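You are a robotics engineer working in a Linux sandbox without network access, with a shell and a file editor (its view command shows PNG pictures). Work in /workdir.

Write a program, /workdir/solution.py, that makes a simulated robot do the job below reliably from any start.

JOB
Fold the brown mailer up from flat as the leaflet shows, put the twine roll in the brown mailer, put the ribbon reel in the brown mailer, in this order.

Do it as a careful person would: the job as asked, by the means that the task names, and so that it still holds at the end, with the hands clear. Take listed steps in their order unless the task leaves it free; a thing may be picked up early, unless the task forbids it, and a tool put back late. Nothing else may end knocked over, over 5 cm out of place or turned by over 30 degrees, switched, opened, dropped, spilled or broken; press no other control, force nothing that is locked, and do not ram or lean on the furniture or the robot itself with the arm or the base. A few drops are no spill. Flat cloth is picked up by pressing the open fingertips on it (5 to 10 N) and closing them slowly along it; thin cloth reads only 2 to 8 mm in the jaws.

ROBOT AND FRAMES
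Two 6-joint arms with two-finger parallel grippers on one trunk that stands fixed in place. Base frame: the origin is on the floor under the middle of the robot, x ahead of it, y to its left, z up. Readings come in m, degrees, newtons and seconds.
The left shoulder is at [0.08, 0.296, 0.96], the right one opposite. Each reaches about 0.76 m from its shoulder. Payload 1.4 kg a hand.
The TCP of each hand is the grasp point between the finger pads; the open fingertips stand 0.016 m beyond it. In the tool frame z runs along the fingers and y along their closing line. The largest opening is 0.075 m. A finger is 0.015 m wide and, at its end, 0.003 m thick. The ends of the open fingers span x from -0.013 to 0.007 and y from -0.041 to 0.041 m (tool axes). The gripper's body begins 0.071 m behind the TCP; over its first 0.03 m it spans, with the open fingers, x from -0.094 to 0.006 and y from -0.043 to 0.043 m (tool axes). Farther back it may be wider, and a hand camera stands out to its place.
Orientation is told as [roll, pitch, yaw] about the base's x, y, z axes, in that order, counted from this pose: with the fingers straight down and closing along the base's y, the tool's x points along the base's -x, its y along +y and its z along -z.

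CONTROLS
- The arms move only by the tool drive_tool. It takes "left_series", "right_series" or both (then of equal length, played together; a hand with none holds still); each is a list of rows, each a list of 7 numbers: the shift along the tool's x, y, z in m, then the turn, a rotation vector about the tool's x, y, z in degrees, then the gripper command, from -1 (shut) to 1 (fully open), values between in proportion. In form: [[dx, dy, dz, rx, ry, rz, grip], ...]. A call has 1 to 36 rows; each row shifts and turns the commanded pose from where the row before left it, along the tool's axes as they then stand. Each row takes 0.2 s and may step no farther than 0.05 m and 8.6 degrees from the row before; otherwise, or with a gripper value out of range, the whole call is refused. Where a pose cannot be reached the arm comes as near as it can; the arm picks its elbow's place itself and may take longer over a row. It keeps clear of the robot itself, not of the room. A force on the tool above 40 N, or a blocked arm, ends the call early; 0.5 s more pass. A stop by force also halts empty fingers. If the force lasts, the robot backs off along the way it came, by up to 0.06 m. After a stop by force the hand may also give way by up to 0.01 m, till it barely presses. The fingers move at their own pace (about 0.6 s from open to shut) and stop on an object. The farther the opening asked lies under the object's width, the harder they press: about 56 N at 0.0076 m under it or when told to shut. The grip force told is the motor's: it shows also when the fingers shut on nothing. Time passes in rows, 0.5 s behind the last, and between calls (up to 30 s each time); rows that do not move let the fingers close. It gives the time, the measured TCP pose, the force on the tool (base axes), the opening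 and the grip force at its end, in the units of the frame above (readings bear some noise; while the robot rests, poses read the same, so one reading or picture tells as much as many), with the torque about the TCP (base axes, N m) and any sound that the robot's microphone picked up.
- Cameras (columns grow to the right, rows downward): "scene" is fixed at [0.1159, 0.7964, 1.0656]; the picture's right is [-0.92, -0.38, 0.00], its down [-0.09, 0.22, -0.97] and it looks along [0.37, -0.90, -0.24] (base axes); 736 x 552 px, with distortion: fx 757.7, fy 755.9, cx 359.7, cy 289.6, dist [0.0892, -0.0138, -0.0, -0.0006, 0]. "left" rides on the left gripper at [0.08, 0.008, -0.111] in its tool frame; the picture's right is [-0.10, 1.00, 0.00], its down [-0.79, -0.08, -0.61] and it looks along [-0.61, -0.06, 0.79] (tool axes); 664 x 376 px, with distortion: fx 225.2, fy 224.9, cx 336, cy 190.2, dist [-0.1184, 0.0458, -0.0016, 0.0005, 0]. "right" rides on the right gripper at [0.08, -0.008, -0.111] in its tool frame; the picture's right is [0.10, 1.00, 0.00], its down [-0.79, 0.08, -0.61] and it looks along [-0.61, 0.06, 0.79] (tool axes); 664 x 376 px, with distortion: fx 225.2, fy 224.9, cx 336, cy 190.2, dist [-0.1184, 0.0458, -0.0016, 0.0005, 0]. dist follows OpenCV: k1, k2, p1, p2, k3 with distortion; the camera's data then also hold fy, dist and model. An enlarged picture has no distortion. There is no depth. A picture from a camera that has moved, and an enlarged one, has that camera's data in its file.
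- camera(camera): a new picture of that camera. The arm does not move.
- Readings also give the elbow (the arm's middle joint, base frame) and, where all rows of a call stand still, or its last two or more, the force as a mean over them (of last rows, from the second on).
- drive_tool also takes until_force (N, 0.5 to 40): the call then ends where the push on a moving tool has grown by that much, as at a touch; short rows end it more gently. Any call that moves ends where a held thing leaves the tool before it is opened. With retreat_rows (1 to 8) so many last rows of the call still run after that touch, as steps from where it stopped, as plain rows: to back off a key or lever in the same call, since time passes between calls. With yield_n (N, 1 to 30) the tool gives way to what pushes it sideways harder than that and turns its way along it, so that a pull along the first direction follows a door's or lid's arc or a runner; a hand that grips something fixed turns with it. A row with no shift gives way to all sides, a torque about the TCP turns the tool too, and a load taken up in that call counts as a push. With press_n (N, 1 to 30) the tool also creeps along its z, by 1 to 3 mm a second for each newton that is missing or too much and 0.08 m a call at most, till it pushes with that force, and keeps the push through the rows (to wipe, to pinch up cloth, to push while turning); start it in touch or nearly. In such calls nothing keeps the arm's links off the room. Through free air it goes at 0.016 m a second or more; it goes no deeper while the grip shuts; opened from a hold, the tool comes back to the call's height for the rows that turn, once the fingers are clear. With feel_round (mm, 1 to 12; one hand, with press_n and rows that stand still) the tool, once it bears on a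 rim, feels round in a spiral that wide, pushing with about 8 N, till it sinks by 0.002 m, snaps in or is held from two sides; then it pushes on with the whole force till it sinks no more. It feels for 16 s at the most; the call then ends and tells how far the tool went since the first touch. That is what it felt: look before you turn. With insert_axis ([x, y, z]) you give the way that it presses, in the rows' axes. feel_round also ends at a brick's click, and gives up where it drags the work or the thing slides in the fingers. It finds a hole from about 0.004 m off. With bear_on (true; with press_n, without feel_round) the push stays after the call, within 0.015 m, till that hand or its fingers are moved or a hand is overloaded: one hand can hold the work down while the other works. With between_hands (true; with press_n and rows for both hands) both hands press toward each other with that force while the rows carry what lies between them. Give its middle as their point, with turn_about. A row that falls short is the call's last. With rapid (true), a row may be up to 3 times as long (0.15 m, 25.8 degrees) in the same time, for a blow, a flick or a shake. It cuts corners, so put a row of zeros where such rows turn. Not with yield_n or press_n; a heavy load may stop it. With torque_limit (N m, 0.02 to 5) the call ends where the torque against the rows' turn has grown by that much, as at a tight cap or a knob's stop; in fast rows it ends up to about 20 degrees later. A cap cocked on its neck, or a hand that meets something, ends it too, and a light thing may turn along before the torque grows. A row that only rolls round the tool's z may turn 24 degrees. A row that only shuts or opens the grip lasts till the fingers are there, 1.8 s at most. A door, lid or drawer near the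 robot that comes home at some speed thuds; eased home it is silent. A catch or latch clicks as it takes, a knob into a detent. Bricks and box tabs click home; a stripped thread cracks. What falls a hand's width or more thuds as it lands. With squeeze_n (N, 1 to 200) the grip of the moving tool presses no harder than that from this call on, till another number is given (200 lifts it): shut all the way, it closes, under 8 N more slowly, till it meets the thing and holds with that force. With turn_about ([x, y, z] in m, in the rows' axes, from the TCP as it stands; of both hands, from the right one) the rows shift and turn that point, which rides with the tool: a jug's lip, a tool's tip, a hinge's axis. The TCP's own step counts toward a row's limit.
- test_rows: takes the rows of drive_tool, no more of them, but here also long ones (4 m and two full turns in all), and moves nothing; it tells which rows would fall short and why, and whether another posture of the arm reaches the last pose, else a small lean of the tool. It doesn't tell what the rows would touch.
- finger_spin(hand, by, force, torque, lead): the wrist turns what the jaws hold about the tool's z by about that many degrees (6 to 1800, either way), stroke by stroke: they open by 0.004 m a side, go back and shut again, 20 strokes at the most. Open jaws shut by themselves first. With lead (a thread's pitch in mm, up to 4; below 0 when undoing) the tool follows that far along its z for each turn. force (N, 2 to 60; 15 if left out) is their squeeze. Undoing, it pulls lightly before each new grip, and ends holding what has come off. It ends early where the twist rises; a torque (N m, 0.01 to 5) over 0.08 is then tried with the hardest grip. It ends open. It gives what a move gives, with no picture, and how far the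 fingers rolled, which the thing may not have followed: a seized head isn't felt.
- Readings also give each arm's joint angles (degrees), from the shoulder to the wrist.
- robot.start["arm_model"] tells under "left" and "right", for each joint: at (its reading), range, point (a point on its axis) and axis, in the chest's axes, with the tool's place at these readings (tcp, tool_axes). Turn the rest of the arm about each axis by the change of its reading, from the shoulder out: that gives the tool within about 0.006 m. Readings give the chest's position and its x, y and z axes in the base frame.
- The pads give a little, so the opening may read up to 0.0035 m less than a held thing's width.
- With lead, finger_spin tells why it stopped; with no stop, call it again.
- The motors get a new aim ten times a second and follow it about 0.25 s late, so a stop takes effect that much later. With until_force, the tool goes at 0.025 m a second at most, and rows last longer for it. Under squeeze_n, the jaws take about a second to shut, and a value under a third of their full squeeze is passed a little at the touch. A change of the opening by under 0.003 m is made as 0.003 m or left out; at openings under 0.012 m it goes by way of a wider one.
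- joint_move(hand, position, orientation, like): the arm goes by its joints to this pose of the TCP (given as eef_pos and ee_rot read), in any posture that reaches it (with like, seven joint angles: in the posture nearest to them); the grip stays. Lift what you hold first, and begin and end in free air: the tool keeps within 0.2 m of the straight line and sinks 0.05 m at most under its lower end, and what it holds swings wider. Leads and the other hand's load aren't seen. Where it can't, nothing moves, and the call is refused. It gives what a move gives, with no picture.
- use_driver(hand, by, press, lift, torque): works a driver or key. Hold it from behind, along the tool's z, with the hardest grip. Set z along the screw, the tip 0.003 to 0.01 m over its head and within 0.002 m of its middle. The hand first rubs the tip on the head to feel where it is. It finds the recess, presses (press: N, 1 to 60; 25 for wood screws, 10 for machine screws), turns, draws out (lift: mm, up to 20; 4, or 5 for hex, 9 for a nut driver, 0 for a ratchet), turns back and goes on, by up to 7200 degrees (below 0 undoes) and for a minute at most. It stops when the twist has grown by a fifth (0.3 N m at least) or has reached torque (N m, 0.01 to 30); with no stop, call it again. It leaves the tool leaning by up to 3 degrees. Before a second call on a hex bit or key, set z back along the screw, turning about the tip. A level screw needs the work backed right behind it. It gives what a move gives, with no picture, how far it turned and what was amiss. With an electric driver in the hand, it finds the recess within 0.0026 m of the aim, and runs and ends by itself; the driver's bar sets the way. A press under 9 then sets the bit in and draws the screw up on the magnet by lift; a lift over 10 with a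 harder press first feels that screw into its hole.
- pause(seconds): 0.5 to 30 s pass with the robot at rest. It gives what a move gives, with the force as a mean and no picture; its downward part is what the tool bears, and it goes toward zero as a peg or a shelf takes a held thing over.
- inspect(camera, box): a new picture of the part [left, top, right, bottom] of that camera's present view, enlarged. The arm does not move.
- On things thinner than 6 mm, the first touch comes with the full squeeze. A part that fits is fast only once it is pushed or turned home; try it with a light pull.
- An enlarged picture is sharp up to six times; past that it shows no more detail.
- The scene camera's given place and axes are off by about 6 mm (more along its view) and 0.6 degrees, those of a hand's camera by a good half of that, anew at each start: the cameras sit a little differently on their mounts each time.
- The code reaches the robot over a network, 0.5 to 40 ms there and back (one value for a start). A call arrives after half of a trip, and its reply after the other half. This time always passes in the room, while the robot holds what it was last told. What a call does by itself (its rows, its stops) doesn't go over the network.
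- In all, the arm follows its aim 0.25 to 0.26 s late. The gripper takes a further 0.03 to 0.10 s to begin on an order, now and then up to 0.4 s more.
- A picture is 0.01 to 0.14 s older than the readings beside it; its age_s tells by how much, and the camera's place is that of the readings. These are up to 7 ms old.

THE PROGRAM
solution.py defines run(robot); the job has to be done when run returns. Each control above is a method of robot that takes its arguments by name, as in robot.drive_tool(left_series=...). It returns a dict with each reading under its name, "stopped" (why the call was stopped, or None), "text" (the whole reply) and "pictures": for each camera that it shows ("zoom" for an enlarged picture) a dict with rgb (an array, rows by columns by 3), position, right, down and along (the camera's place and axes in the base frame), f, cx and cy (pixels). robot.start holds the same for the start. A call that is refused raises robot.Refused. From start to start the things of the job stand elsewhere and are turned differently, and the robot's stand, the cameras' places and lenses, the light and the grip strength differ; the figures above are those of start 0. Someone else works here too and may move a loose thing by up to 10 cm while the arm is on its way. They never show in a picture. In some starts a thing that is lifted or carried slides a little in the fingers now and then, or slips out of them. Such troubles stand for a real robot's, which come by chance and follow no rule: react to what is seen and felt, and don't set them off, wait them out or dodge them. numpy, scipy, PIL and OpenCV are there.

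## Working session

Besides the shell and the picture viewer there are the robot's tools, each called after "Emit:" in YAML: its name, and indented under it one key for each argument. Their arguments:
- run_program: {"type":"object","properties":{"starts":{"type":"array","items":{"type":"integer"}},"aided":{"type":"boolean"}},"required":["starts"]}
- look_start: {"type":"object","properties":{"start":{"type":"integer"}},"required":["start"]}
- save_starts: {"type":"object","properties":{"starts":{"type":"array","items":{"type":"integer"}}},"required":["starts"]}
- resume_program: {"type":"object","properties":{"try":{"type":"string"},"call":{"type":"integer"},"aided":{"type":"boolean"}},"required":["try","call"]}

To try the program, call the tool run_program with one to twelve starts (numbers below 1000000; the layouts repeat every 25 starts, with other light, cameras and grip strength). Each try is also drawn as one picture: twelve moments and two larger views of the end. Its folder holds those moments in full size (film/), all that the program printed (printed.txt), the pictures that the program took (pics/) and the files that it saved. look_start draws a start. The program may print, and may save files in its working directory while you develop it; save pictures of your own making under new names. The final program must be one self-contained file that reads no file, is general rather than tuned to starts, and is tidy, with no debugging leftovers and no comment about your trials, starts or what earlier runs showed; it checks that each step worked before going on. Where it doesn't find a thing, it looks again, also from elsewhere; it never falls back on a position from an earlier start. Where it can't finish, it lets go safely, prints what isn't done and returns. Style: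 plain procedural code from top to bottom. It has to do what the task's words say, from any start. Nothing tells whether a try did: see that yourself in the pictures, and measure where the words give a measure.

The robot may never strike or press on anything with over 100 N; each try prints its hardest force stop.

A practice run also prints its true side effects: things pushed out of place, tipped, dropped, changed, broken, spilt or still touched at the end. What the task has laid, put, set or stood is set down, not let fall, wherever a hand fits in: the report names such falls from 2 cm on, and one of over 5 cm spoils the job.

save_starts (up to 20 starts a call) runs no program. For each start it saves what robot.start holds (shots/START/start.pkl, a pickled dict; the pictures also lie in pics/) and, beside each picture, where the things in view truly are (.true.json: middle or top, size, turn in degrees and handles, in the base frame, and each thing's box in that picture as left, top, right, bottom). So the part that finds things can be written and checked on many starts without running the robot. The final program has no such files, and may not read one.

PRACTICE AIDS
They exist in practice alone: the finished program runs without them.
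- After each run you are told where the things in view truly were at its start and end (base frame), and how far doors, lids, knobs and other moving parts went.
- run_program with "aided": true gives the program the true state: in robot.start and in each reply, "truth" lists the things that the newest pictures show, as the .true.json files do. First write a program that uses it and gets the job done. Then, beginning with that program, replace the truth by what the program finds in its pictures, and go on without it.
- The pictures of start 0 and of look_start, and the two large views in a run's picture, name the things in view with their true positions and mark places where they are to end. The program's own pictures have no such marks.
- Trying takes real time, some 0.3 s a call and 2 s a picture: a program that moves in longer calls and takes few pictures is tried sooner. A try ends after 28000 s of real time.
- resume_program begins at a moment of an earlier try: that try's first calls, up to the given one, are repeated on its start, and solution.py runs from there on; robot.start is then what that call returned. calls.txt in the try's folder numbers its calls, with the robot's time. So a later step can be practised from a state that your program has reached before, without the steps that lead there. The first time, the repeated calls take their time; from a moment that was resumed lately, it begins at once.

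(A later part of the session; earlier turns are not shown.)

```bash
cd /workdir && cat src/d_fold.py
```

```text
# ---------------------------------------------------------------- hands on the mailer

FLAPS = {'front': (0, -51.5, 0, 52.5), 'back': (0, 51.5, 180, 53), 'tuck': (0, 204.5, 180, 45.2),
         'right inner': (148.2, 0, 90, 51), 'left inner': (-148.2, 0, -90, 51),
         'right outer': (88.2, 0, 90, 53), 'left outer': (-88.2, 0, -90, 53), 'floor': (0, 0, 90, 0)}
TIP = (-4, 0, 16)


def frame(flap, X=None):
    """Axes on the table under a flap's crease: x along the crease, y away from the flap.
    The floor's stand under its middle, with x toward the lid."""
    R, t = X or S['X']
    u, v, turn, _ = FLAPS[flap]
    return R @ rot(z=turn), t + R @ A(u, v, 0) / 1000


def tool_pose(F, place, R, tip=TIP):
    R = F[0] @ R
    return F[1] + (F[0] @ A(*place) - R @ A(*tip)) / 1000, R


def aim(h, F, place, R, tip=TIP, opening=None, push=None):
    """The waypoint that brings a point of the hand to a place in the frame F (both in mm)."""
    p, R = tool_pose(F, place, R, tip)
    if not S.get('quiet') and inverse(h, p, R)[1] < 0: print('  !! reach', h, np.round(inverse(h, p, R)[0]), np.round(p, 2))  # DEV
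    force = None if push is None else F[0] @ A(*push)
    return (*command(h, p, R, force, p + R @ A(*tip) / 1000), opening)


def tip_place(h, F, tip=TIP):
    p, R = true_pose(h)
    return F[0].T @ ((p - F[1]) * 1000 + R @ A(*tip))


def toe(lean):
    """The lowest point along the fingertip's width."""
    return np.interp(lean, (-6, 6), (-10, 1))


def margin(h, F, poses):
    return min(inverse(h, *tool_pose(F, place, R))[1] for place, R in poses)


def natural(h, F, places, tilt):
    """The tool's axes with this tilt in which these places are easiest to reach."""
    options = [(stance(0, tilt, lean, flip), lean) for lean in (0, 10, 20) for flip in (False, True)]
    return max(options, key=lambda o: min(margin(h, F, [(place, o[0]) for place in places]), 10) - o[1] / 10)[0]


def hover(h, flap, place, R, *guesses, height=0.86):
    """Look at the mailer from above a flap, and follow it if it has moved."""
    for _ in range(3):
        approach(h, aim(h, frame(flap), place, R, opening=75), height)
        if observe(h, *guesses) < 0.012:
            break


def hold(h, F, place, R, press=20):
    """Pin the mailer's floor with the closed fingertips. It stays pinned until unhold."""
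    x, y = place
    off = aim(h, F, A(x, y, 3) - R[:, 2] * 75 / -R[2, 2], R, opening=0)
    approach(h, off)
    go(h, aim(h, F, (x, y, 12), R), step=0.02, still=1)
    go(h, aim(h, F, (x, y, 3), R, push=(0, 0, -3)), step=0.004)
    S['pin'] = h, aim(h, F, (x, y, 3), R, push=(0, 0, -press))
    S['off'] = aim(h, F, (x, y, 3), R), aim(h, F, (x, y, 10), R), off
    go(*S['pin'], step=0.012, still=1)
    rep('hold', h, F)  # DEV


def unhold():
    h, S['pin'] = S['pin'][0], None
    go(h, *S['off'][:2], step=0.012, still=1)
    go(h, S['off'][2], step=0.02)
    rep('unhold')  # DEV
    retire(h)


# ---------------------------------------------------------------- starting a crease, moving the mailer

def crack_point(h, flap, grasp, z, tilt, opening, press=0.):
    """The waypoint that sets the inner finger on the card behind a crease, the outer one being at the flap's edge."""
    along, lean, flip = grasp
    return aim(h, frame(flap), (along, 70.5 - FLAPS[flap][3], z), stance(0, tilt, lean, flip),
               (toe(lean), (1 - 2 * flip) * (opening / 2 + 1.5), 16), push=(0, 0, -press))


def crack(h, flap, grasp):
    """One finger pins the card behind a crease while the other squeezes the flap's edge up."""
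    def point(*args):
        return crack_point(h, flap, grasp, *args)

    go(h, point(45, 3.5, 75), point(12, 3.5, 75), still=1)
    go(h, point(3, 3.5, 75, 3), step=0.004)
    go(h, point(3, 3.5, 75, 20), step=0.012, still=1)
    rep('  press', h, frame(flap), (toe(grasp[1]), (1 - 2 * grasp[2]) * 39, 16))  # DEV
    set_grip(h, 0, squeeze_n=15, still=1)
    w = width(h)
    if w > 40:
        go(h, *[point(3, -t, w - 0.1 * t, 20) for t in np.linspace(-3.5, 29, 8)[1:]], step=0.05)
        rep(f'  top {w:.1f} {width(h):.1f}', h, frame(flap), (toe(grasp[1]), (1 - 2 * grasp[2]) * w / 2, 16))  # DEV
        go(h, point(3, -29, w - 3, 6)[:2] + (75,), still=1)
    go(h, point(40, -10, 75)[:2] + (75,), point(80, 0, 75))
    rep(f'cracked {w:.1f}')  # DEV


def grasps(*places):
    """Ways to stand over a flap: the place along its crease, the lean and which way round."""
    return [(along, lean, flip) for along in places for lean in (0, 12, 25) for flip in (0, 1)]


FRONT_GRASPS = grasps(-30, 30, -60, 60)


def choose_crack(hands, flap, options):
    """How easily the flap can be cracked at best, and by which hand and grasp."""
    def ease(h, grasp):
        poses = (100, 0, 75), (3, 3.5, 75, 20), (3, -29, 55, 20)
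        spare = min(inverse(h, *crack_point(h, flap, grasp, *pose)[:2])[1] for pose in poses)
        return min(spare, 12) + spare / 20 - grasp[1] / 5 - abs(grasp[0]) / 60

    S['quiet'] = 1  # DEV
    best = max([(ease(h, grasp), h, grasp) for h in hands for grasp in options], key=lambda option: option[0])
    print('ajar', flap, best); S['quiet'] = 0  # DEV
    return best


def set_ajar(h, flap, grasp, wanted):
    """Crack a flap's crease until the flap stays up by this angle."""
    for attempt in range(6):
        hover(h, flap, (grasp[0], -20, 85), stance(0, 0, *grasp[1:]))
        angle = S['folds'].get(flap, 0)
        if angle > wanted - 2 * max(attempt - 2, 0):
            return
        if attempt < 5:
            crack(h, flap, grasp)
            S['folds'][flap] = max(angle, 0) + 9
    raise Stuck(f'the {flap} flap does not come up')


def on_table(place):
    return np.eye(3), A(*place[:2], TABLE)


def pull(goal, press=5):
    """Slide the flat blank toward a place with the fingertips pressed on its floor."""
    h, R = 'left' if S['X'][1][1] > 0 else 'right', stance(0, 0, 20)
    hover(h, 'floor', (0, 0, 85), frame('floor')[0].T @ R)
    F, G, toward = on_table(S['X'][1]), on_table(goal[1]), unit(goal[1] - S['X'][1])
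    go(h, aim(h, F, (0, 0, 12), R, opening=0), step=0.02, still=1)
    go(h, aim(h, F, (0, 0, 3), R, push=(0, 0, -press)), step=0.005, still=1)
    go(h, aim(h, G, (0, 0, 3), R, push=press * (0.45 * toward - A(0, 0, 1))), step=0.008, still=2)
    rep('pulled', h, G)  # DEV
    S['X'] = flat_pose(*true_pose(h)[0][:2], yaw_of(S['X']))
    go(h, aim(h, on_table(S['X'][1]), (0, 0, 10), R), aim(h, on_table(S['X'][1]), (0, 0, 85), R, opening=75))
    observe(h)
    retire(h)


def pinch(h, along, lean, flip):
    """Close the fingers on the front wall as it stands, which brings it upright. Gives the tips' height on it."""
    F, length, angle = frame('front'), FLAPS['front'][3], S['folds']['front']
    depth = min(26, length * sin(angle) - 1.5)
    z, edge = 1.5 + length * sin(angle) - depth, -length * cos(angle)
    face = edge + depth * cos(angle) / sin(angle)
    R, tip, gap = stance(0, 0, lean, flip), (toe(lean), 0, 16), min(abs(face - edge) + 30, 75)

    def point(y, z, opening, **more):
        return aim(h, F, (along, y, z), R, tip, opening, **more)

    middle, height = (edge + face) / 2, length + 1.5 - depth
    go(h, point(middle, 80, gap), point(middle, z + 10, gap), still=1)
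    go(h, point(middle, z, gap, push=(0, 0, -2 * (z < 5))), step=0.005, still=1)
    rep('  around', h, F, tip)  # DEV
    for opening in np.arange(gap - 10, 11.9, -5):
        a = max(min(angle, 180 - angle), np.degrees(np.arctan2(depth + 3, opening)))
        y = middle if a <= angle or angle > 90 else opening / 2 - length * cos(a)
        step = point(y, 1.5 + length * sin(a) - depth, opening, push=(0, 0, -2 * (angle < 60)))
        go(h, step, step=0.008, squeeze_n=30)
    go(h, *[step[:2] + (0,)] * 2, point(0, height, 0, push=(0, 0, -1.5)), step=0.008, still=1)
    set_grip(h, 0, squeeze_n=200, still=1)
    rep(f'pinched {width(h):.1f}', h, F, tip)  # DEV
    return height


def drag(h, grasp, way):
    """Pinch the front wall and draw the mailer through these poses."""
    along, lean, flip = grasp
    R, tip, before = stance(0, 0, lean, flip), (toe(lean), 0, 16), S['folds']['front']
    height = pinch(h, *grasp)
    if 1 < width(h) < 5:
        go(h, *[aim(h, frame('front', X), (along, 0, height), R, tip, push=(0, 0, -1.5)) for X in way],
           step=0.012, turn=4, still=2)
        S['X'] = min(way, key=lambda X: np.linalg.norm(tip_place(h, frame('front', X), tip)[:2] - (along, 0))
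                     + np.linalg.norm(rotvec((X[0] @ R).T @ true_pose(h)[1])))
        S['folds']['front'] = max(before, 45)
        rep(f'dragged {width(h):.1f}', h, frame('front'))  # DEV
    F, rest = frame('front'), S['folds']['front']
    y = -(height + 52) / 2 * cos(rest)
    go(h, aim(h, F, (along, y, max(12, height * sin(rest))), R, tip, 50), step=0.012, still=1)
    go(h, aim(h, F, (along, y, 85), R, tip))
    rep('let go')  # DEV
    hover(h, 'front', (along, -20, 85), R, {'front': before})


def route(X, goal):
    """Poses from one place to another, drawn back where the blank would brush the leaflet."""
    gap, turn, way = distance_to(S['leaflet']), wrap(yaw_of(goal) - yaw_of(X)), []
    for share in np.linspace(0, 1, 9)[1:]:
        x, y, _ = X[1] + share * (goal[1] - X[1])
        for back in np.arange(0, 0.05, 0.004):
            pose = flat_pose(x - back, y, yaw_of(X) + share * turn)
            if gap[cell(np.vstack(footprint(pose, S['folds'])))].min() > 0.015:
                break
        way.append(pose)
    return way


def choose_grasp(hands, way):
    """The hand and its grasp on the front wall that take the mailer farthest along the way, and how far that is."""
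    options = []
    for h in hands:
        for grasp in FRONT_GRASPS:
            along, lean, flip = grasp
            R, spare = stance(0, 0, lean, flip), []
            for X in [S['X']] + way:
                spare.append(margin(h, frame('front', X), [((along, -25, 110), R), ((along, -25, 0), R)]))
                if spare[-1] < 4:
                    spare.pop()
                    break
            if spare:
                options.append((4 * len(spare) + min(*spare, 15) - lean / 5 - abs(along) / 15, h, grasp, len(spare) - 1))
    if not options:
        raise Stuck('the front wall is out of reach')
    return max(options)[1:]


def at_station(goal):
    return np.linalg.norm(S['X'][1] - goal[1]) < 0.03 and abs(wrap(yaw_of(S['X']) - yaw_of(goal))) < 6


def move_mailer(hands, goal):
    """Draw the mailer to a pose by its front wall, in as many grasps as it takes."""
    for _ in range(6):
        h, grasp, steps = choose_grasp(hands, route(S['X'], goal))
        print('grasp', h, grasp, steps)  # DEV
        retire(OTHER[h])
        planned = S['X']
        hover(h, 'front', (grasp[0], -20, 85), stance(0, 0, *grasp[1:]))
        if np.linalg.norm(S['X'][1] - planned[1]) < 0.02:
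            drag(h, grasp, route(S['X'], goal)[:max(steps, 1)])
        if at_station(goal) and S['folds']['front'] > 30:
            return retire(h)
    raise Stuck('the mailer could not be moved to where both hands reach it')


# ---------------------------------------------------------------- the front and back walls

def wall_point(h, F, along, R, angle, force=1., radius=40):
    """The waypoint of a fingertip that pushes a wall up from outside."""
    normal = A(0, sin(angle), cos(angle))
    place = A(along, -radius * cos(angle), 1.5 + radius * sin(angle)) - 3 * normal
    return aim(h, F, place, R, push=normal * force * (0.033 * angle + 0.8) * 40 / radius)


def overfold(h, flap, along, R, start):
    """Bend a wall well past upright, hold it there and let it come back slowly."""
    F = frame(flap)
    go(h, *[wall_point(h, F, along, R, a) for a in (*np.arange(start, 135, 15), 140)],
       wall_point(h, F, along, R, 142, 1.5), step=0.008)
    rep('  over', h, F)  # DEV
    wait(25)
    go(h, *[wall_point(h, F, along, R, a, max(0, (a - 90) / 60)) for a in range(135, 60, -10)], step=0.008)
    go(h, aim(h, F, (along, -70, 60), R))
    rep('raised', h, F)  # DEV


def raise_front(h):
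    for _ in range(3):
        along = -22 * np.sign(frame('front')[0][0, 0])
        hover(h, 'front', (along, -60, 85), natural(h, frame('front'), [(along, -60, 120)], 0))
        F, angle = frame('front'), S['folds']['front']
        hold(OTHER[h], F, (along, 65), natural(OTHER[h], F, [(along, 65, 3), (along, 110, 120)], -35))
        R = natural(h, F, [(along, -80, 50), (along, 30, 25)], 48)
        approach(h, aim(h, F, (along, -80, 50), R, opening=0), 0.85)
        go(h, aim(h, F, (along, -62, 8 + angle / 4), R), wall_point(h, F, along, R, angle - 10, 0), step=0.015)
        overfold(h, 'front', along, R, angle)
        unhold()
        S['folds']['front'] = 80
        hover(h, 'front', (along, -90, 85), natural(h, F, [(along, -90, 120)], 0), {'front': angle})
        if S['folds']['front'] > 66:
            return retire(h)
    raise Stuck('the front wall does not stay up')


def raise_back(h):
    """Slide a fingertip under the tuck flap, swing the lid up with the back wall, and bend that past upright."""
    for _ in range(3):
        before = dict(S['folds'])
        if before.get('back', 0) < 25:
            set_ajar(h, 'tuck', choose_crack([h], 'tuck', grasps(0, -20, 20))[2], 16)
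        F = frame('back')
        hold(OTHER[h], F, (0, 54), natural(OTHER[h], F, [(0, 54, 3), (0, 100, 120)], -32))
        R = natural(h, F, [(0, -225, 40), (0, -200, 150), (0, 25, 140), (0, 35, 30)], 55)
        approach(h, aim(h, F, (0, -225, 40), R, opening=0))
        z = np.clip(0.4 * FLAPS['tuck'][3] * sin(S['folds']['tuck']), 2.5, 8)
        go(h, aim(h, F, (0, -215, z + 8), R), still=1)
        go(h, aim(h, F, (0, -212, z), R), step=0.004)
        go(h, aim(h, F, (0, -188, z + 1), R), aim(h, F, (0, -172, 22), R), step=0.01)
        rep('  under', h, F)  # DEV
        for angle, radius in ((23, 158), (45, 142), (65, 140), (85, 140), (100, 135), (96, 95), (96, 50)):
            go(h, wall_point(h, F, 0, R, angle, 1, radius), step=0.015)
            rep(f'  swing {angle} {radius}', h, F)  # DEV
        overfold(h, 'back', 0, R, 100)
        go(h, aim(h, F, (0, -200, 90), R))
        retire(h)
        unhold()
        S['folds'].update(back=76, lid=-8)
        hover(OTHER[h], 'front', (0, -60, 100), natural(OTHER[h], frame('front'), [(0, -60, 120)], 0),
              {'back': 50}, {'back': before.get('back', 0), 'lid': 0})
        if S['folds']['back'] > 60:
            return
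        retire(OTHER[h])
    raise Stuck('the back wall does not stay up')


# ---------------------------------------------------------------- the ears and the side walls

def look_at_side(h, *guesses):
    hover(h, h + ' outer', (-15 * SIDE[h], -75, 95), stance(0, 0, 25, h == 'left'), *guesses)


def clamp(h, press=20):
    """Pinch the ears or the finished wall of one end and bear down, which also keeps both long walls upright."""
    look_at_side(h)
    F, R, tip = frame(h + ' outer'), stance(0, 0, 36, h == 'left'), (1, 0, 16)
    finished = S['folds'].get(h + ' outer', 0) > 60

    def point(y, z, opening, force=0.):
        return aim(h, F, (8 * SIDE[h], y, z), R, tip, opening, (0, 0, -force))

    y = 4 if finished else -2
    go(h, point(y, 80, 44))
    go(h, point(y, 22, 44), step=0.015, still=1)
    go(h, point(4, 22, 16 if finished else 10), step=0.003)
    go(h, point(4, 22, 0), squeeze_n=7, still=3)
    rep(f'  on ears w{width(h):.1f}', h, F, tip)  # DEV
    for z, force in ((14, 2), (5, 4), (3, 10)):
        go(h, point(4, z, 0, force), step=0.008)
    S['pin'] = h, point(4, 3, 0, press)
    S['off'] = point(4, 5, 0), point(3, 10, 34), point(2, 80, 34)
    go(*S['pin'], step=0.012, still=1)
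    go(*S['pin'], squeeze_n=30 if finished else 200, still=1)
    S['folds'].update(front=88, back=88)
    rep(f'clamp w{width(h):.1f}', h, F, tip)  # DEV


def fold_ear(h, ear, goal):
    """Push the front or back ear round to an angle with a fingertip from the side."""
    F, s, end = frame('floor'), SIDE[h], 1 if ear == 'back' else -1
    R, begin = stance(0, 55 * s, 35) if end > 0 else stance(0, 48 * s, 12), max(S['folds'].get(f'{h} {ear} ear', 0) - 20, 0)

    def point(a, force=0.):
        push = force * (0.3 + a / 110) * A(-end * cos(a), s * sin(a), 0)
        return aim(h, F, (end * (54 - 36 * sin(a)), -s * (85 + 36 * cos(a)), 24), R, push=push)

    start = A(end * (54 - 36 * sin(begin) + 36 * cos(begin)), -s * (85 + 36 * cos(begin) + 30 * sin(begin)), 24)
    approach(h, aim(h, F, start + A(0, -s * 50, 40), R, opening=0), 0.81)
    go(h, aim(h, F, start, R), step=0.015)
    go(h, *[point(a, 1) for a in (0, 30, 60, 90, 108) if a > begin - 20], step=0.008)
    rep('  ear 108', h, F)  # DEV
    order = goal - 8
    for _ in range(3):
        go(h, point(order, 1), step=0.006, still=1)
        x, y, _ = tip_place(h, F)
        short = goal - np.degrees(np.arctan2(54 - end * x, -s * y - 85))
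        rep(f'  ear {order:.0f} short {short:.0f}', h, F)  # DEV
        if short < 2:
            break
        order += min(short, 10)
    wait(10)
    go(h, *[point(a) for a in (105, 80, 55)], step=0.008)
    go(h, aim(h, F, (end * 30, -s * 165, 55), R))
    S['folds'][f'{h} {ear} ear'] = 85
    rep(f'{h} {ear} ear', h, F)  # DEV


def side_point(h, y, z, tilt, opening, *push):
    """The waypoint that brings the tip of the outer finger to a place beside a side wall."""
    flip = h == 'left'
    return aim(h, frame(h + ' outer'), (-8 * SIDE[h], y, z), stance(0, tilt, 28, flip),
               (1, (2 * flip - 1) * opening / 2, 16), opening, (0, *push) if push else None)


def outer_tip(h):
    """Where the tip of the outer finger is, across the side wall's crease and above the table."""
    return tip_place(h, frame(h + ' outer'), (1, -SIDE[h] * width(h) / 2, 16))[1:]


def side_way(h, *points):
    for args in points:
        go(h, side_point(h, *args), step=0.006, turn=4)
        rep(f'  {args[:2]} w{width(h):.0f} {outer_tip(h).round()}')  # DEV


def roll_top(h, cover=6):
    """Slide the jaws over the inner wall as far as the wall's narrow top, and bend the crease behind that."""
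    F, flip, lean = frame(h + ' outer'), h == 'left', 26
    approach(h, side_point(h, -130, 50, 52, 36), 0.82)
    go(h, side_point(h, -125, 12, 52, 36), still=1)
    go(h, side_point(h, -120, 2.5, 52, 36), step=0.004)
    side_way(h, (-101, 2.5, 52, 36), (-96, 24, 52, 36, 0, 0.7), (-76, 32, 50, 30, 0.6, 0.6))

    def point(outer, tilt, opening, extra=0., force=0.):
        crease = A(0, -53.1 * cos(outer), 1.5 + 53.1 * sin(outer))
        place = crease + (6.9 - cover + extra) * A(0, -sin(tilt), cos(tilt)) - 1.5 * A(0, cos(tilt), sin(tilt))
        tip = toe(lean), -SIDE[h] * max(opening, 3) / 2, 16
        return aim(h, F, place, stance(0, tilt, lean, flip), tip, opening, force * A(0, sin(outer), cos(outer)))

    def radial():
        p = tip_place(h, F, (toe(lean), -SIDE[h] * (width(h) / 2 - 1.5), 16))
        return np.hypot(p[1], p[2] - 1.5)

    extra = 0
    for opening in (24, 14, 14):
        go(h, point(32, 50, opening, extra, 1), step=0.006, still=1)
        rep(f'  deep w{width(h):.1f} r{radial():.1f} x{extra:.1f}')  # DEV
        extra += np.clip(0.8 * (60 - cover - radial()), -4, 4)
    go(h, point(32, 50, 0, extra, 1), squeeze_n=30, still=2)
    rep(f'  clamped w{width(h):.1f} r{radial():.1f}', h, F, (1, 0, 16))  # DEV
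    for outer, tilt in ((27, 35), (22, 20), (17, 5), (12, -8), (10, -18)):
        go(h, point(outer, tilt, 0, extra, -1), step=0.006, turn=4)
    rep(f'  rolled w{width(h):.1f}', h, F, (1, 0, 16))  # DEV
    wait(3)
    go(h, point(12, 5, 0, extra, -0.3), turn=6)
    go(h, aim(h, F, (0, -55, 25), stance(0, 10, lean, flip), (1, 0, 16), 30), step=0.008, still=1)
    go(h, aim(h, F, (0, -68, 80), stance(0, 10, lean, flip), (1, 0, 16), 30), step=0.02)
    S['folds'].update({h + ' outer': 9, h + ' top': 50, h + ' inner': 15})
    rep('top', h, F)  # DEV


def close_side(h):
    """Lift the outer wall with one finger, turn the inner wall in with the other, and squeeze its tab home."""
    F, R, clicks = frame(h + ' outer'), stance(0, 0, 28, h == 'left'), S['clicks']
    go(h, side_point(h, -85, 60, 50, 75), side_point(h, -80, 12, 50, 75), still=1)
    go(h, side_point(h, -75, 3, 50, 75), step=0.004)
    side_way(h, (-52, 3, 50, 75, 1, 0), (-46, 15, 50, 75, 1.2, 1.5), (-36, 28, 53, 75, 1.8, 1.5),
             (-22, 37, 58, 75, 2.3, 1))
    extra = np.zeros(2)
    for z, tilt, opening, inward, down in ((39, 58, 75, 2.2, 0), (38, 56, 52, 2, 0), (37, 38, 44, 1.4, 0.5),
                                           (36, 19, 35, 0.9, 1.3), (34, 0, 27, 0.6, 2), (24, 0, 26, 0.6, 4),
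                                           (14, 0, 25, 0.6, 5), (14, 0, 18, 0.6, 4)):
        side_way(h, (-2, z, tilt, opening, inward + extra[0], extra[1] - down))
        extra += np.clip(0.12 * (A(-2, z) - outer_tip(h)), -0.6, 0.6)

    def point(z, opening, force=0.):
        return aim(h, F, (-8 * SIDE[h], 3.5, z), R, (1, 0, 16), opening, (0, 0, -force))

    for force, squeeze in ((4, 12), (10, 20), (18, 30)):
        go(h, point(14, 0, force), step=0.012, still=2, squeeze_n=squeeze)
        rep(f'  down {force} w{width(h):.1f}', h, F)  # DEV
        home_now = S['clicks'] > clicks or 7 < width(h) < 10.5
        if home_now:
            break
    go(h, point(14, 0), step=0.012, still=1)
    go(h, point(16, 32), still=2)
    go(h, point(90, 32), step=0.015)
    rep(f'closed {home_now}')  # DEV
    return home_now


def side_state(h, outer, top, inner):
    return {h + ' outer': outer, h + ' top': top, h + ' inner': inner}


def fold_side(h):
    clamp(OTHER[h])
    look_at_side(h)
    fold_ear(h, 'back', 138)
    fold_ear(h, 'front', 132)
    look_at_side(h)
    roll_top(h)
    for _ in range(3):
        look_at_side(h)
        felt = close_side(h)
        S['folds'].update(side_state(h, 90, 81, 100))
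        look_at_side(h, side_state(h, 53, 55, 45), side_state(h, 12, 50, 20))
        if felt and S['folds'][h + ' outer'] > 75:
            S['folds'].update(side_state(h, 90, 81, 100))
            retire(h)
            return unhold()
    raise Stuck(f'the tab of the {h} wall is not in its slot')
```

```bash
cd /workdir && cat src/e_job.py src/c_find.py
```

```text
# ---------------------------------------------------------------- carrying the two things

CARRY = {'twine roll': dict(hand='left', height=24, lean=40, place=(8, 36), entry=14),
         'ribbon reel': dict(hand='right', height=11, lean=31, place=(-6, -27), entry=8)}
PAD = (-4, 0, 10)


def carry_point(name, F, place, lean, opening=None):
    """The waypoint at which the middle of the thing's foot is at this place."""
    return aim(CARRY[name]['hand'], F, A(*place) + A(0, 0, CARRY[name]['height']), stance(0, 0, lean), PAD, opening)


def above(lean):
    return A(-60 * sin(lean), 0, 60 + 60 * cos(lean))


def carry_margin(name, place, lean):
    R = stance(0, 0, lean)
    return margin(CARRY[name]['hand'], on_table(place), [((0, 0, 10), R), (above(lean) + A(0, 0, 20), R)])


def holding(name):
    return 35 < width(CARRY[name]['hand']) < 62


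def sight(name, lean):
    """Look at a thing from just above it until the hand stands right for it."""
    h = CARRY[name]['hand']
    for _ in range(5):
        approach(h, carry_point(name, on_table(S['at'][name]), above(lean), lean, 75))
        score, place = spot(prepare(look(h)), name, S['at'][name])
        print('sight', name, round(score, 2), place * 1000, titem(name))  # DEV
        if score > 0.7:
            moved, S['at'][name] = np.linalg.norm(place - S['at'][name]), place
            if moved < 0.02:
                return
        else:
            retire(h)
            find_thing(name)
    raise Stuck(f'the {name} is not found')


def pick(name, lean):
    h = CARRY[name]['hand']
    for _ in range(4):
        sight(name, lean)
        F = on_table(S['at'][name])
        if go(h, carry_point(name, F, (-8, 0, 45), lean), still=1) and go(h, carry_point(name, F, (0, 0, 0), lean),
                                                                       step=0.012, still=1):
            set_grip(h, 0, squeeze_n=15, still=4)
            rep(f'gripped {name} w{width(h):.1f} {titem(name)}', h, F, PAD)  # DEV
            if holding(name):
                return
        release(name, lean, 75)
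    raise Stuck(f'the {name} could not be picked up')


def release(name, lean, opening):
    """Open the fingers and lift them off, noting the place between them as the thing's."""
    h = CARRY[name]['hand']
    S['at'][name] = tip_place(h, on_table((0, 0)), PAD)[:2] / 1000
    set_grip(h, opening, still=3)
    go(h, carry_point(name, on_table(S['at'][name]), (-8, 0, 55), lean), step=0.015)


def set_aside(name, place):
    h = CARRY[name]['hand']
    for _ in range(4):
        lean = max((0, 15, 30), key=lambda a: min(carry_margin(name, S['at'][name], a), carry_margin(name, place, a), 12)
                   - abs(a - 15) / 10)
        pick(name, lean)
        F = on_table(place)
        if go(h, carry_point(name, on_table(S['at'][name]), (0, 0, 17), lean), carry_point(name, F, (0, 0, 17), lean),
              step=0.02):
            go(h, carry_point(name, F, (0, 0, -2), lean), step=0.006, still=1)
        release(name, lean, 75)
        sight(name, lean)
        if np.linalg.norm(S['at'][name] - place) < 0.015:
            return retire(h)
    raise Stuck(f'the {name} could not be set aside')


def make_room(now, *later):
    """Set aside whichever thing stands within the first outlines, if possible where the later ones miss it too."""
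    near, back, right, left = S['edges']
    gaps = [distance_to(area(shapes)) for shapes in (now, *later)]
    x, y = GRID[..., 0], GRID[..., 1]
    for name, other in zip(THINGS, list(THINGS)[::-1]):
        if gaps[0][cell(S['at'][name])] > 0.04:
            continue
        free = (x > near + 0.05) & (x < back - 0.03) & (y > right + 0.05) & (y < left - 0.05)
        free &= (distance_to(S['leaflet']) > 0.06) & (np.linalg.norm(GRID - S['at'][other], axis=2) > 0.13)
        cost = np.linalg.norm(GRID - S['at'][name], axis=2) + 100 * np.maximum(0.05 - gaps[0], 0)
        cost += sum(0.3 * (gap < 0.048) + 5 * np.maximum(0.056 - gap, 0) for gap in gaps)
        for place in GRID[free][np.argsort(cost[free])][:3000:5]:
            if max(carry_margin(name, place, lean) for lean in (15, 30)) > 8:
                break
        print('aside', name, S['at'][name], place, [round(float(g[cell(place)]), 3) for g in gaps])  # DEV
        if np.linalg.norm(place - S['at'][name]) > 0.02:
            set_aside(name, place)


def put_in(name):
    """Carry a thing low to the mailer's side, lift it over the wall and set it down on the floor."""
    h, lean, (x, y), entry = (CARRY[name][key] for key in ('hand', 'lean', 'place', 'entry'))
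    for _ in range(4):
        look_at_side(h)
        pick(name, lean)
        F, beside = frame('floor'), -190 * SIDE[h]
        carried = go(h, carry_point(name, on_table(S['at'][name]), (0, 0, 17), lean),
                     carry_point(name, F, (x - entry, beside, 17), lean), step=0.025)
        carried = carried and go(h, carry_point(name, F, (x - entry, beside, 72), lean),
                                 carry_point(name, F, (x - entry, y, 72), lean), step=0.02, still=1)
        rep(f'over box w{width(h):.1f} {titem(name)}', h, F, PAD)  # DEV
        if carried and holding(name):
            go(h, carry_point(name, F, (x - entry / 2, y, 30), lean), carry_point(name, F, (x, y, 10), lean), step=0.01)
            go(h, carry_point(name, F, (x, y, 1), lean), step=0.004, still=1)
            rep(f'set down w{width(h):.1f} {titem(name)}', h, F, PAD)  # DEV
            set_grip(h, 2000 * THINGS[name][0] + 8, still=3)
            go(h, carry_point(name, F, (x - entry, y, 45), lean), carry_point(name, F, (x - entry - 10, y, 85), lean),
               step=0.012)
            keep(look(h)); rep(f'put {titem(name)}')  # DEV
            return retire(h)
        release(name, lean, 75)
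    raise Stuck(f'the {name} does not stay in the fingers')


# ---------------------------------------------------------------- the job

def patch(X, u, v0, v1):
    """A rectangle on the table in the axes of the mailer at X, in mm."""
    return A((-u, v0, 0), (u, v0, 0), (u, v1, 0), (-u, v1, 0)) / 1000 @ X[0].T + X[1]


def sweep(X, goal, folds):
    """What the mailer and the hand that draws it pass over."""
    return [shape for pose in [X] + route(X, goal) for shape in footprint(pose, folds) + [patch(pose, 100, -135, -50)]]


def get_ready():
    """Calibrate, find the things, and choose where the mailer is to lie: first crosswise, then facing the robot."""
    for h in HANDS:
        jump(h, *home(h))
    if not any(calibrate() for _ in range(3)):
        raise Stuck('the flat mailer is not seen well enough')
    tX()  # DEV
    pics = []
    for h in HANDS:
        pics += [overview(h, *view) for view in OVERVIEWS[:2]]
        retire(h)
    for name in THINGS:
        if not find_thing(name, pics):
            raise Stuck(f'the {name} is not found')
    survey(pics)
    near, back, right, left = S['edges']
    x = min(np.clip(near + 0.15, 0.39, 0.46), max(back - 0.225, 0.38))
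    if abs(yaw_of(S['X'])) < 90:
        S['crosswise'], S['front hand'] = flat_pose(x, min(0.02, left - 0.38), 0), 'right'
    else:
        S['crosswise'], S['front hand'] = flat_pose(x, max(-0.02, right + 0.28), 180), 'left'
    S['facing'] = flat_pose(x, np.clip((right + left) / 2, -0.02, 0.02), -90)
    print('edges', np.round(S['edges'], 3), S['X'][1], round(yaw_of(S['X'])), S['crosswise'][1], S['facing'][1])  # DEV


def fold_mailer():
    crosswise, facing, h = S['crosswise'], S['facing'], S['front hand']
    for_walls = [patch(crosswise, 120, -240, 430)] + footprint(crosswise, {})
    for_walls += sweep(crosswise, facing, {'front': 80, 'back': 70})
    for_sides = [patch(facing, 330, -140, 110), patch(facing, 150, 0, 400), patch(facing, 700, -400, -55)]

    for _ in range(3):
        if choose_crack(HANDS, 'front', FRONT_GRASPS)[0] > 4:
            break
        nearer = flat_pose(0.42, 0, yaw_of(S['X']))
        make_room(sweep(S['X'], nearer, {}) + sweep(nearer, crosswise, {}), for_walls, for_sides)
        pull(nearer)
    make_room(sweep(S['X'], crosswise, {}), for_walls, for_sides)
    mark('room')  # DEV
    _, first, grasp = choose_crack(HANDS, 'front', FRONT_GRASPS)
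    set_ajar(first, 'front', grasp, 15)
    move_mailer(HANDS, crosswise)
    make_room(for_walls, for_sides)
    mark('station')  # DEV
    raise_front(h)
    mark('front')  # DEV
    raise_back(OTHER[h])
    mark('back')  # DEV
    move_mailer([h], facing)
    make_room(for_sides)
    mark('turned')  # DEV

    for h in ('right', 'left'):
        retire(OTHER[h])
        set_ajar(h, h + ' inner', (-12 * SIDE[h], 25, h == 'left'), 13)
    mark('ajar')  # DEV
    retire('left')
    hold('right', frame('floor'), (-5, -50), stance(90, -8, 32))
    look_at_side('left')
    fold_ear('left', 'back', 132)
    fold_ear('left', 'front', 126)
    unhold()
    mark('ears')  # DEV
    fold_side('right')
    mark('right')  # DEV
    fold_side('left')
    mark('left')  # DEV


def let_go():
    if S['pin']:
        unhold()
    for h in HANDS:
        retire(h)


def run(robot):
    setup(robot)
    S['robot'] = Count(robot)  # DEV
    to_do = ['fold the mailer'] + [f'put the {name} in the mailer' for name in THINGS]
    try:
        get_ready()
        mark('ready')  # DEV
        fold_mailer()
        to_do.pop(0)
        for name in THINGS:
            put_in(name)
            to_do.pop(0)
            mark(name[:5])  # DEV
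        print('The mailer is folded, with the twine roll and the ribbon reel in it.')
    except (Stuck, robot.Refused) as why:
        let_go()
        print(f'Stopped, because {why}. Not done: {", ".join(to_do)}.')


# ---------------------------------------------------------------- the table and the two things

THINGS = {'twine roll': (0.025, 0.038, 0.005), 'ribbon reel': (0.027, 0.020, 0)}
OVERVIEWS = ((0.33, 0.28, -4), (0.36, 0.28, 28), (0.42, 0.12, 5), (0.42, 0.4, 15))


def ramp(v, low, high):
    return np.clip((v - low) / (high - low), 0, 1)


def prepare(pic):
    """Mark what the robot and the mailer cover in a picture."""
    mailer = silhouette(pic, panels(S['X'], S['folds']))
    pic['covered'] = np.maximum(pic['robot'], cv2.dilate(mailer, np.ones((7, 7))))
    return pic


def likeness(pic, name, places, gap):
    """From 0 to 1, how much the picture looks as if the thing stood at each of the places."""
    radius, height, rounding = THINGS[name]
    rim = A(*[(cos(a), sin(a), 0) for a in range(0, 360, 20)])
    foot = np.c_[places, np.full(len(places), TABLE)][:, None]
    behind = np.sum((pic['position'] - foot) * rim, 2) < radius
    level = foot + A(0, 0, 1) * np.where(behind, height - rounding, rounding)[..., None]
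    points = np.stack([level + (radius - gap) * rim, level + (radius + gap) * rim,
                       foot + A(0, 0, height) + 0.45 * radius * rim], 1)
    q = project(pic, points.reshape(-1, 3)).reshape(*points.shape[:3], 2)
    seen = in_view(pic, points.reshape(-1, 3), 2).reshape(q.shape[:3]) & (sample(pic['covered'], q) < 0.5)
    red, yellow, light = (sample(pic[k], q).transpose(1, 0, 2) for k in ('red', 'yellow', 'light'))
    light = np.log(light + 3)
    contrast = np.sqrt((red[0] - red[1]) ** 2 + (yellow[0] - yellow[1]) ** 2 + 0.04 * (light[0] - light[1]) ** 2)
    outline = ramp(contrast, 0.03, 0.1) * ramp(red[1], 0.04, 0) * ramp(yellow[1], 0.25, 0.18)
    if name == 'twine roll':
        top = ramp(red[2] + yellow[2], 0.15, 0.27) * ramp(red[2], 0.35, 0.28) * ramp(red[2], 0.03, 0.08)
    else:
        top = ramp(light[2] - np.median(light[1], 1)[:, None], -0.05, 0.15) * ramp(red[2], -0.025, 0)
        top *= ramp(yellow[2], 0.2, 0.15) * ramp(yellow[2], 0, 0.035)
    return np.prod([np.mean(valid * score, 1) / np.maximum(np.mean(valid, 1), 0.75)
                    for valid, score in ((seen[:, 0] & seen[:, 1], outline), (seen[:, 2], top))], 0)


def spot(pic, name, near=None):
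    """How well the thing is seen, and where on the table."""
    places = GRID[::2, ::2].reshape(-1, 2)
    places = places[(np.abs(places[:, 0] - 0.48) < 0.3) & (np.abs(places[:, 1]) < 0.56)]
    if near is not None:
        places = places[np.linalg.norm(places - near, axis=1) < 0.15]
    coarse = likeness(pic, name, places, 0.008)
    steps = np.arange(-0.012, 0.0121, 0.001)
    around = places[np.argmax(coarse)] + np.stack(np.meshgrid(steps, steps), 2).reshape(-1, 2)
    fine = likeness(pic, name, around, 0.004)
    return (coarse.max() + fine.max()) / 2, np.average(around, 0, np.maximum(fine - 0.85 * fine.max(), 0) + 1e-9)


def overview(h, x, y, lean):
    approach(h, (A(x, -SIDE[h] * y, 1), stance(0, 0, lean), 0))
    return prepare(look(h))


def find_thing(name, pics=()):
    """Note where a thing stands, looking from more and more places until it is plainly seen."""
    found = [spot(pic, name) for pic in pics]
    for view in OVERVIEWS[2 if pics else 0:]:
        for h in HANDS if name == 'twine roll' else HANDS[::-1]:
            if not any(score > 0.8 for score, _ in found):
                found.append(spot(overview(h, *view), name))
                retire(h)
    score, place = max(found, key=lambda sighting: sighting[0])
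    print('found', name, np.round([f[0] for f in found], 2), place * 1000, titem(name))  # DEV
    S['at'][name] = place
    return score > 0.6


def area(shapes):
    """The cells of the grid under these outlines."""
    mask = np.zeros(GRID.shape[:2], np.uint8)
    for shape in shapes:
        cv2.fillPoly(mask, [np.round((shape[:, 1::-1] - GRID[0, 0, ::-1]) / CELL * 8).astype(np.int32)], 1, shift=3)
    return mask > 0


def cell(places):
    index = np.round((places[..., :2] - GRID[0, 0]) / CELL).astype(int)
    return tuple(np.clip(index, 0, A(*GRID.shape[:2]).astype(int) - 1).T)


def footprint(X, folds):
    return [BLANK[name]['loops'][0] @ R.T + t for name, (R, t) in panels(X, folds).items()]


def distance_to(cells):
    return cv2.distanceTransform((~cells).astype(np.uint8), cv2.DIST_L2, 5) * CELL


def table_colours(pics):
    """The colours of the table's plane as most pictures show them, its brightness being 1."""
    views = []
    for pic in pics:
        covered, seen = from_above(pic, pic['covered'], 0)
        layers = np.array([from_above(pic, pic[k], 0)[0] for k in ('red', 'yellow', 'light')])
        seen &= covered < 0.5
        middle = seen & (np.abs(GRID[..., 0] - 0.48) < 0.14) & (np.abs(GRID[..., 1]) < 0.27)
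        if middle.any():
            layers[2] /= np.median(layers[2][middle])
            views.append(np.where(seen, layers, np.inf))
    views = np.sort(views, 0)
    return np.take_along_axis(views, np.maximum(np.isfinite(views).sum(0) - 1, 0)[None] // 2, 0)[0]


def survey(pics):
    """Find the table's edges and the leaflet that stands at its back."""
    red, yellow, light = table_colours(pics)
    x, y, seen = GRID[:, 0, 0], GRID[0, :, 1], np.isfinite(red)
    for place in S['at'].values():
        seen &= np.linalg.norm(GRID - place, axis=2) > 0.06
    foreign = seen & ((np.abs(red + 0.05) > 0.1) | (np.abs(yellow + 0.025) > 0.1))

    def share(cells, band, axis):
        return np.compress(band, cells, axis).sum(axis) / np.maximum(np.compress(band, seen, axis).sum(axis), 6)

    near = x[(x < 0.45) & (share(foreign, np.abs(y) < 0.25, 1) > 0.6)].max(initial=x[seen.any(1)][0])
    left = y[(y > 0.2) & (share(foreign, np.abs(x - near - 0.2) < 0.15, 0) > 0.7)].min(initial=0.6)
    floor = share(seen & (red > 0.3), np.abs(x - near - 0.06) < 0.04, 0) > 0.5
    right = y[(y < -0.15) & floor].max(initial=-1)
    right = right if right > -1 else min(place[1] for place in S['at'].values()) - 0.05
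    white = seen & (light > 1.35) & (red + yellow > 0) & (GRID[..., 0] > near + 0.3) & (y > right) & (y < left)
    white = cv2.morphologyEx(white.astype(np.uint8), cv2.MORPH_OPEN, np.ones((2, 6))) > 0
    S['leaflet'] = np.maximum.accumulate(white, 0)
    S['edges'] = near, x[white.any(1)].min(initial=0.8), right, left


# ---------------------------------------------------------------- keeping track of the mailer

def match(pic, X, folds):
    loose = {name: 10 for name, angle in folds.items() if angle and not name.endswith('ear')}
    return fit([pic], X, folds, loose, (10, 10, 1.5, 0.3, 0.3, 4), (16, 12, 8, 6, 4, 3, 3))


def merit(F):
    return F['hits'] * (1.5 - 0.5 / max(F['share'], 0.01))


def search_near(pic):
    """Poses within about 12 cm of the last known one whose outline covers the most card."""
    card, steps = (2 * pic['card'] - 1) * (1 - pic['robot']), np.arange(-0.12, 0.121, 0.024)
    poses = [flat_pose(S['X'][1][0] + dx, S['X'][1][1] + dy, yaw_of(S['X']) + turn)
             for dx in steps for dy in steps for turn in (-20, 0, 20)]
    return sorted(poses, key=lambda X: -np.sum(card * silhouette(pic, panels(X, S['folds']))))[:4]


def observe(h, *guesses):
    """Update the mailer's pose and folds from a new picture. The guesses are other ways that its flaps may stand.
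    Tells how far it lay from where it was thought to be."""
    states = [{**S['folds'], **guess} for guess in ({}, *guesses)]
    for camera in (h, 'scene', OTHER[h]):
        pic = look(camera)
        best = max((match(pic, S['X'], folds) for folds in states), key=merit)
        if best['share'] < 0.7 and not S['pin']:
            best = max([best] + [match(pic, X, folds) for X in search_near(pic) for folds in states], key=merit)
        told(pic, best)  # DEV
        if best['share'] > 0.55 and best['hits'] > 40:
            moved = np.linalg.norm((best['X'][1] - S['X'][1])[:2])
            S['X'], S['folds'] = flat_pose(*best['X'][1][:2], yaw_of(best['X'])), best['folds']
            return moved
    raise Stuck('the mailer is no longer seen as it should stand')
```

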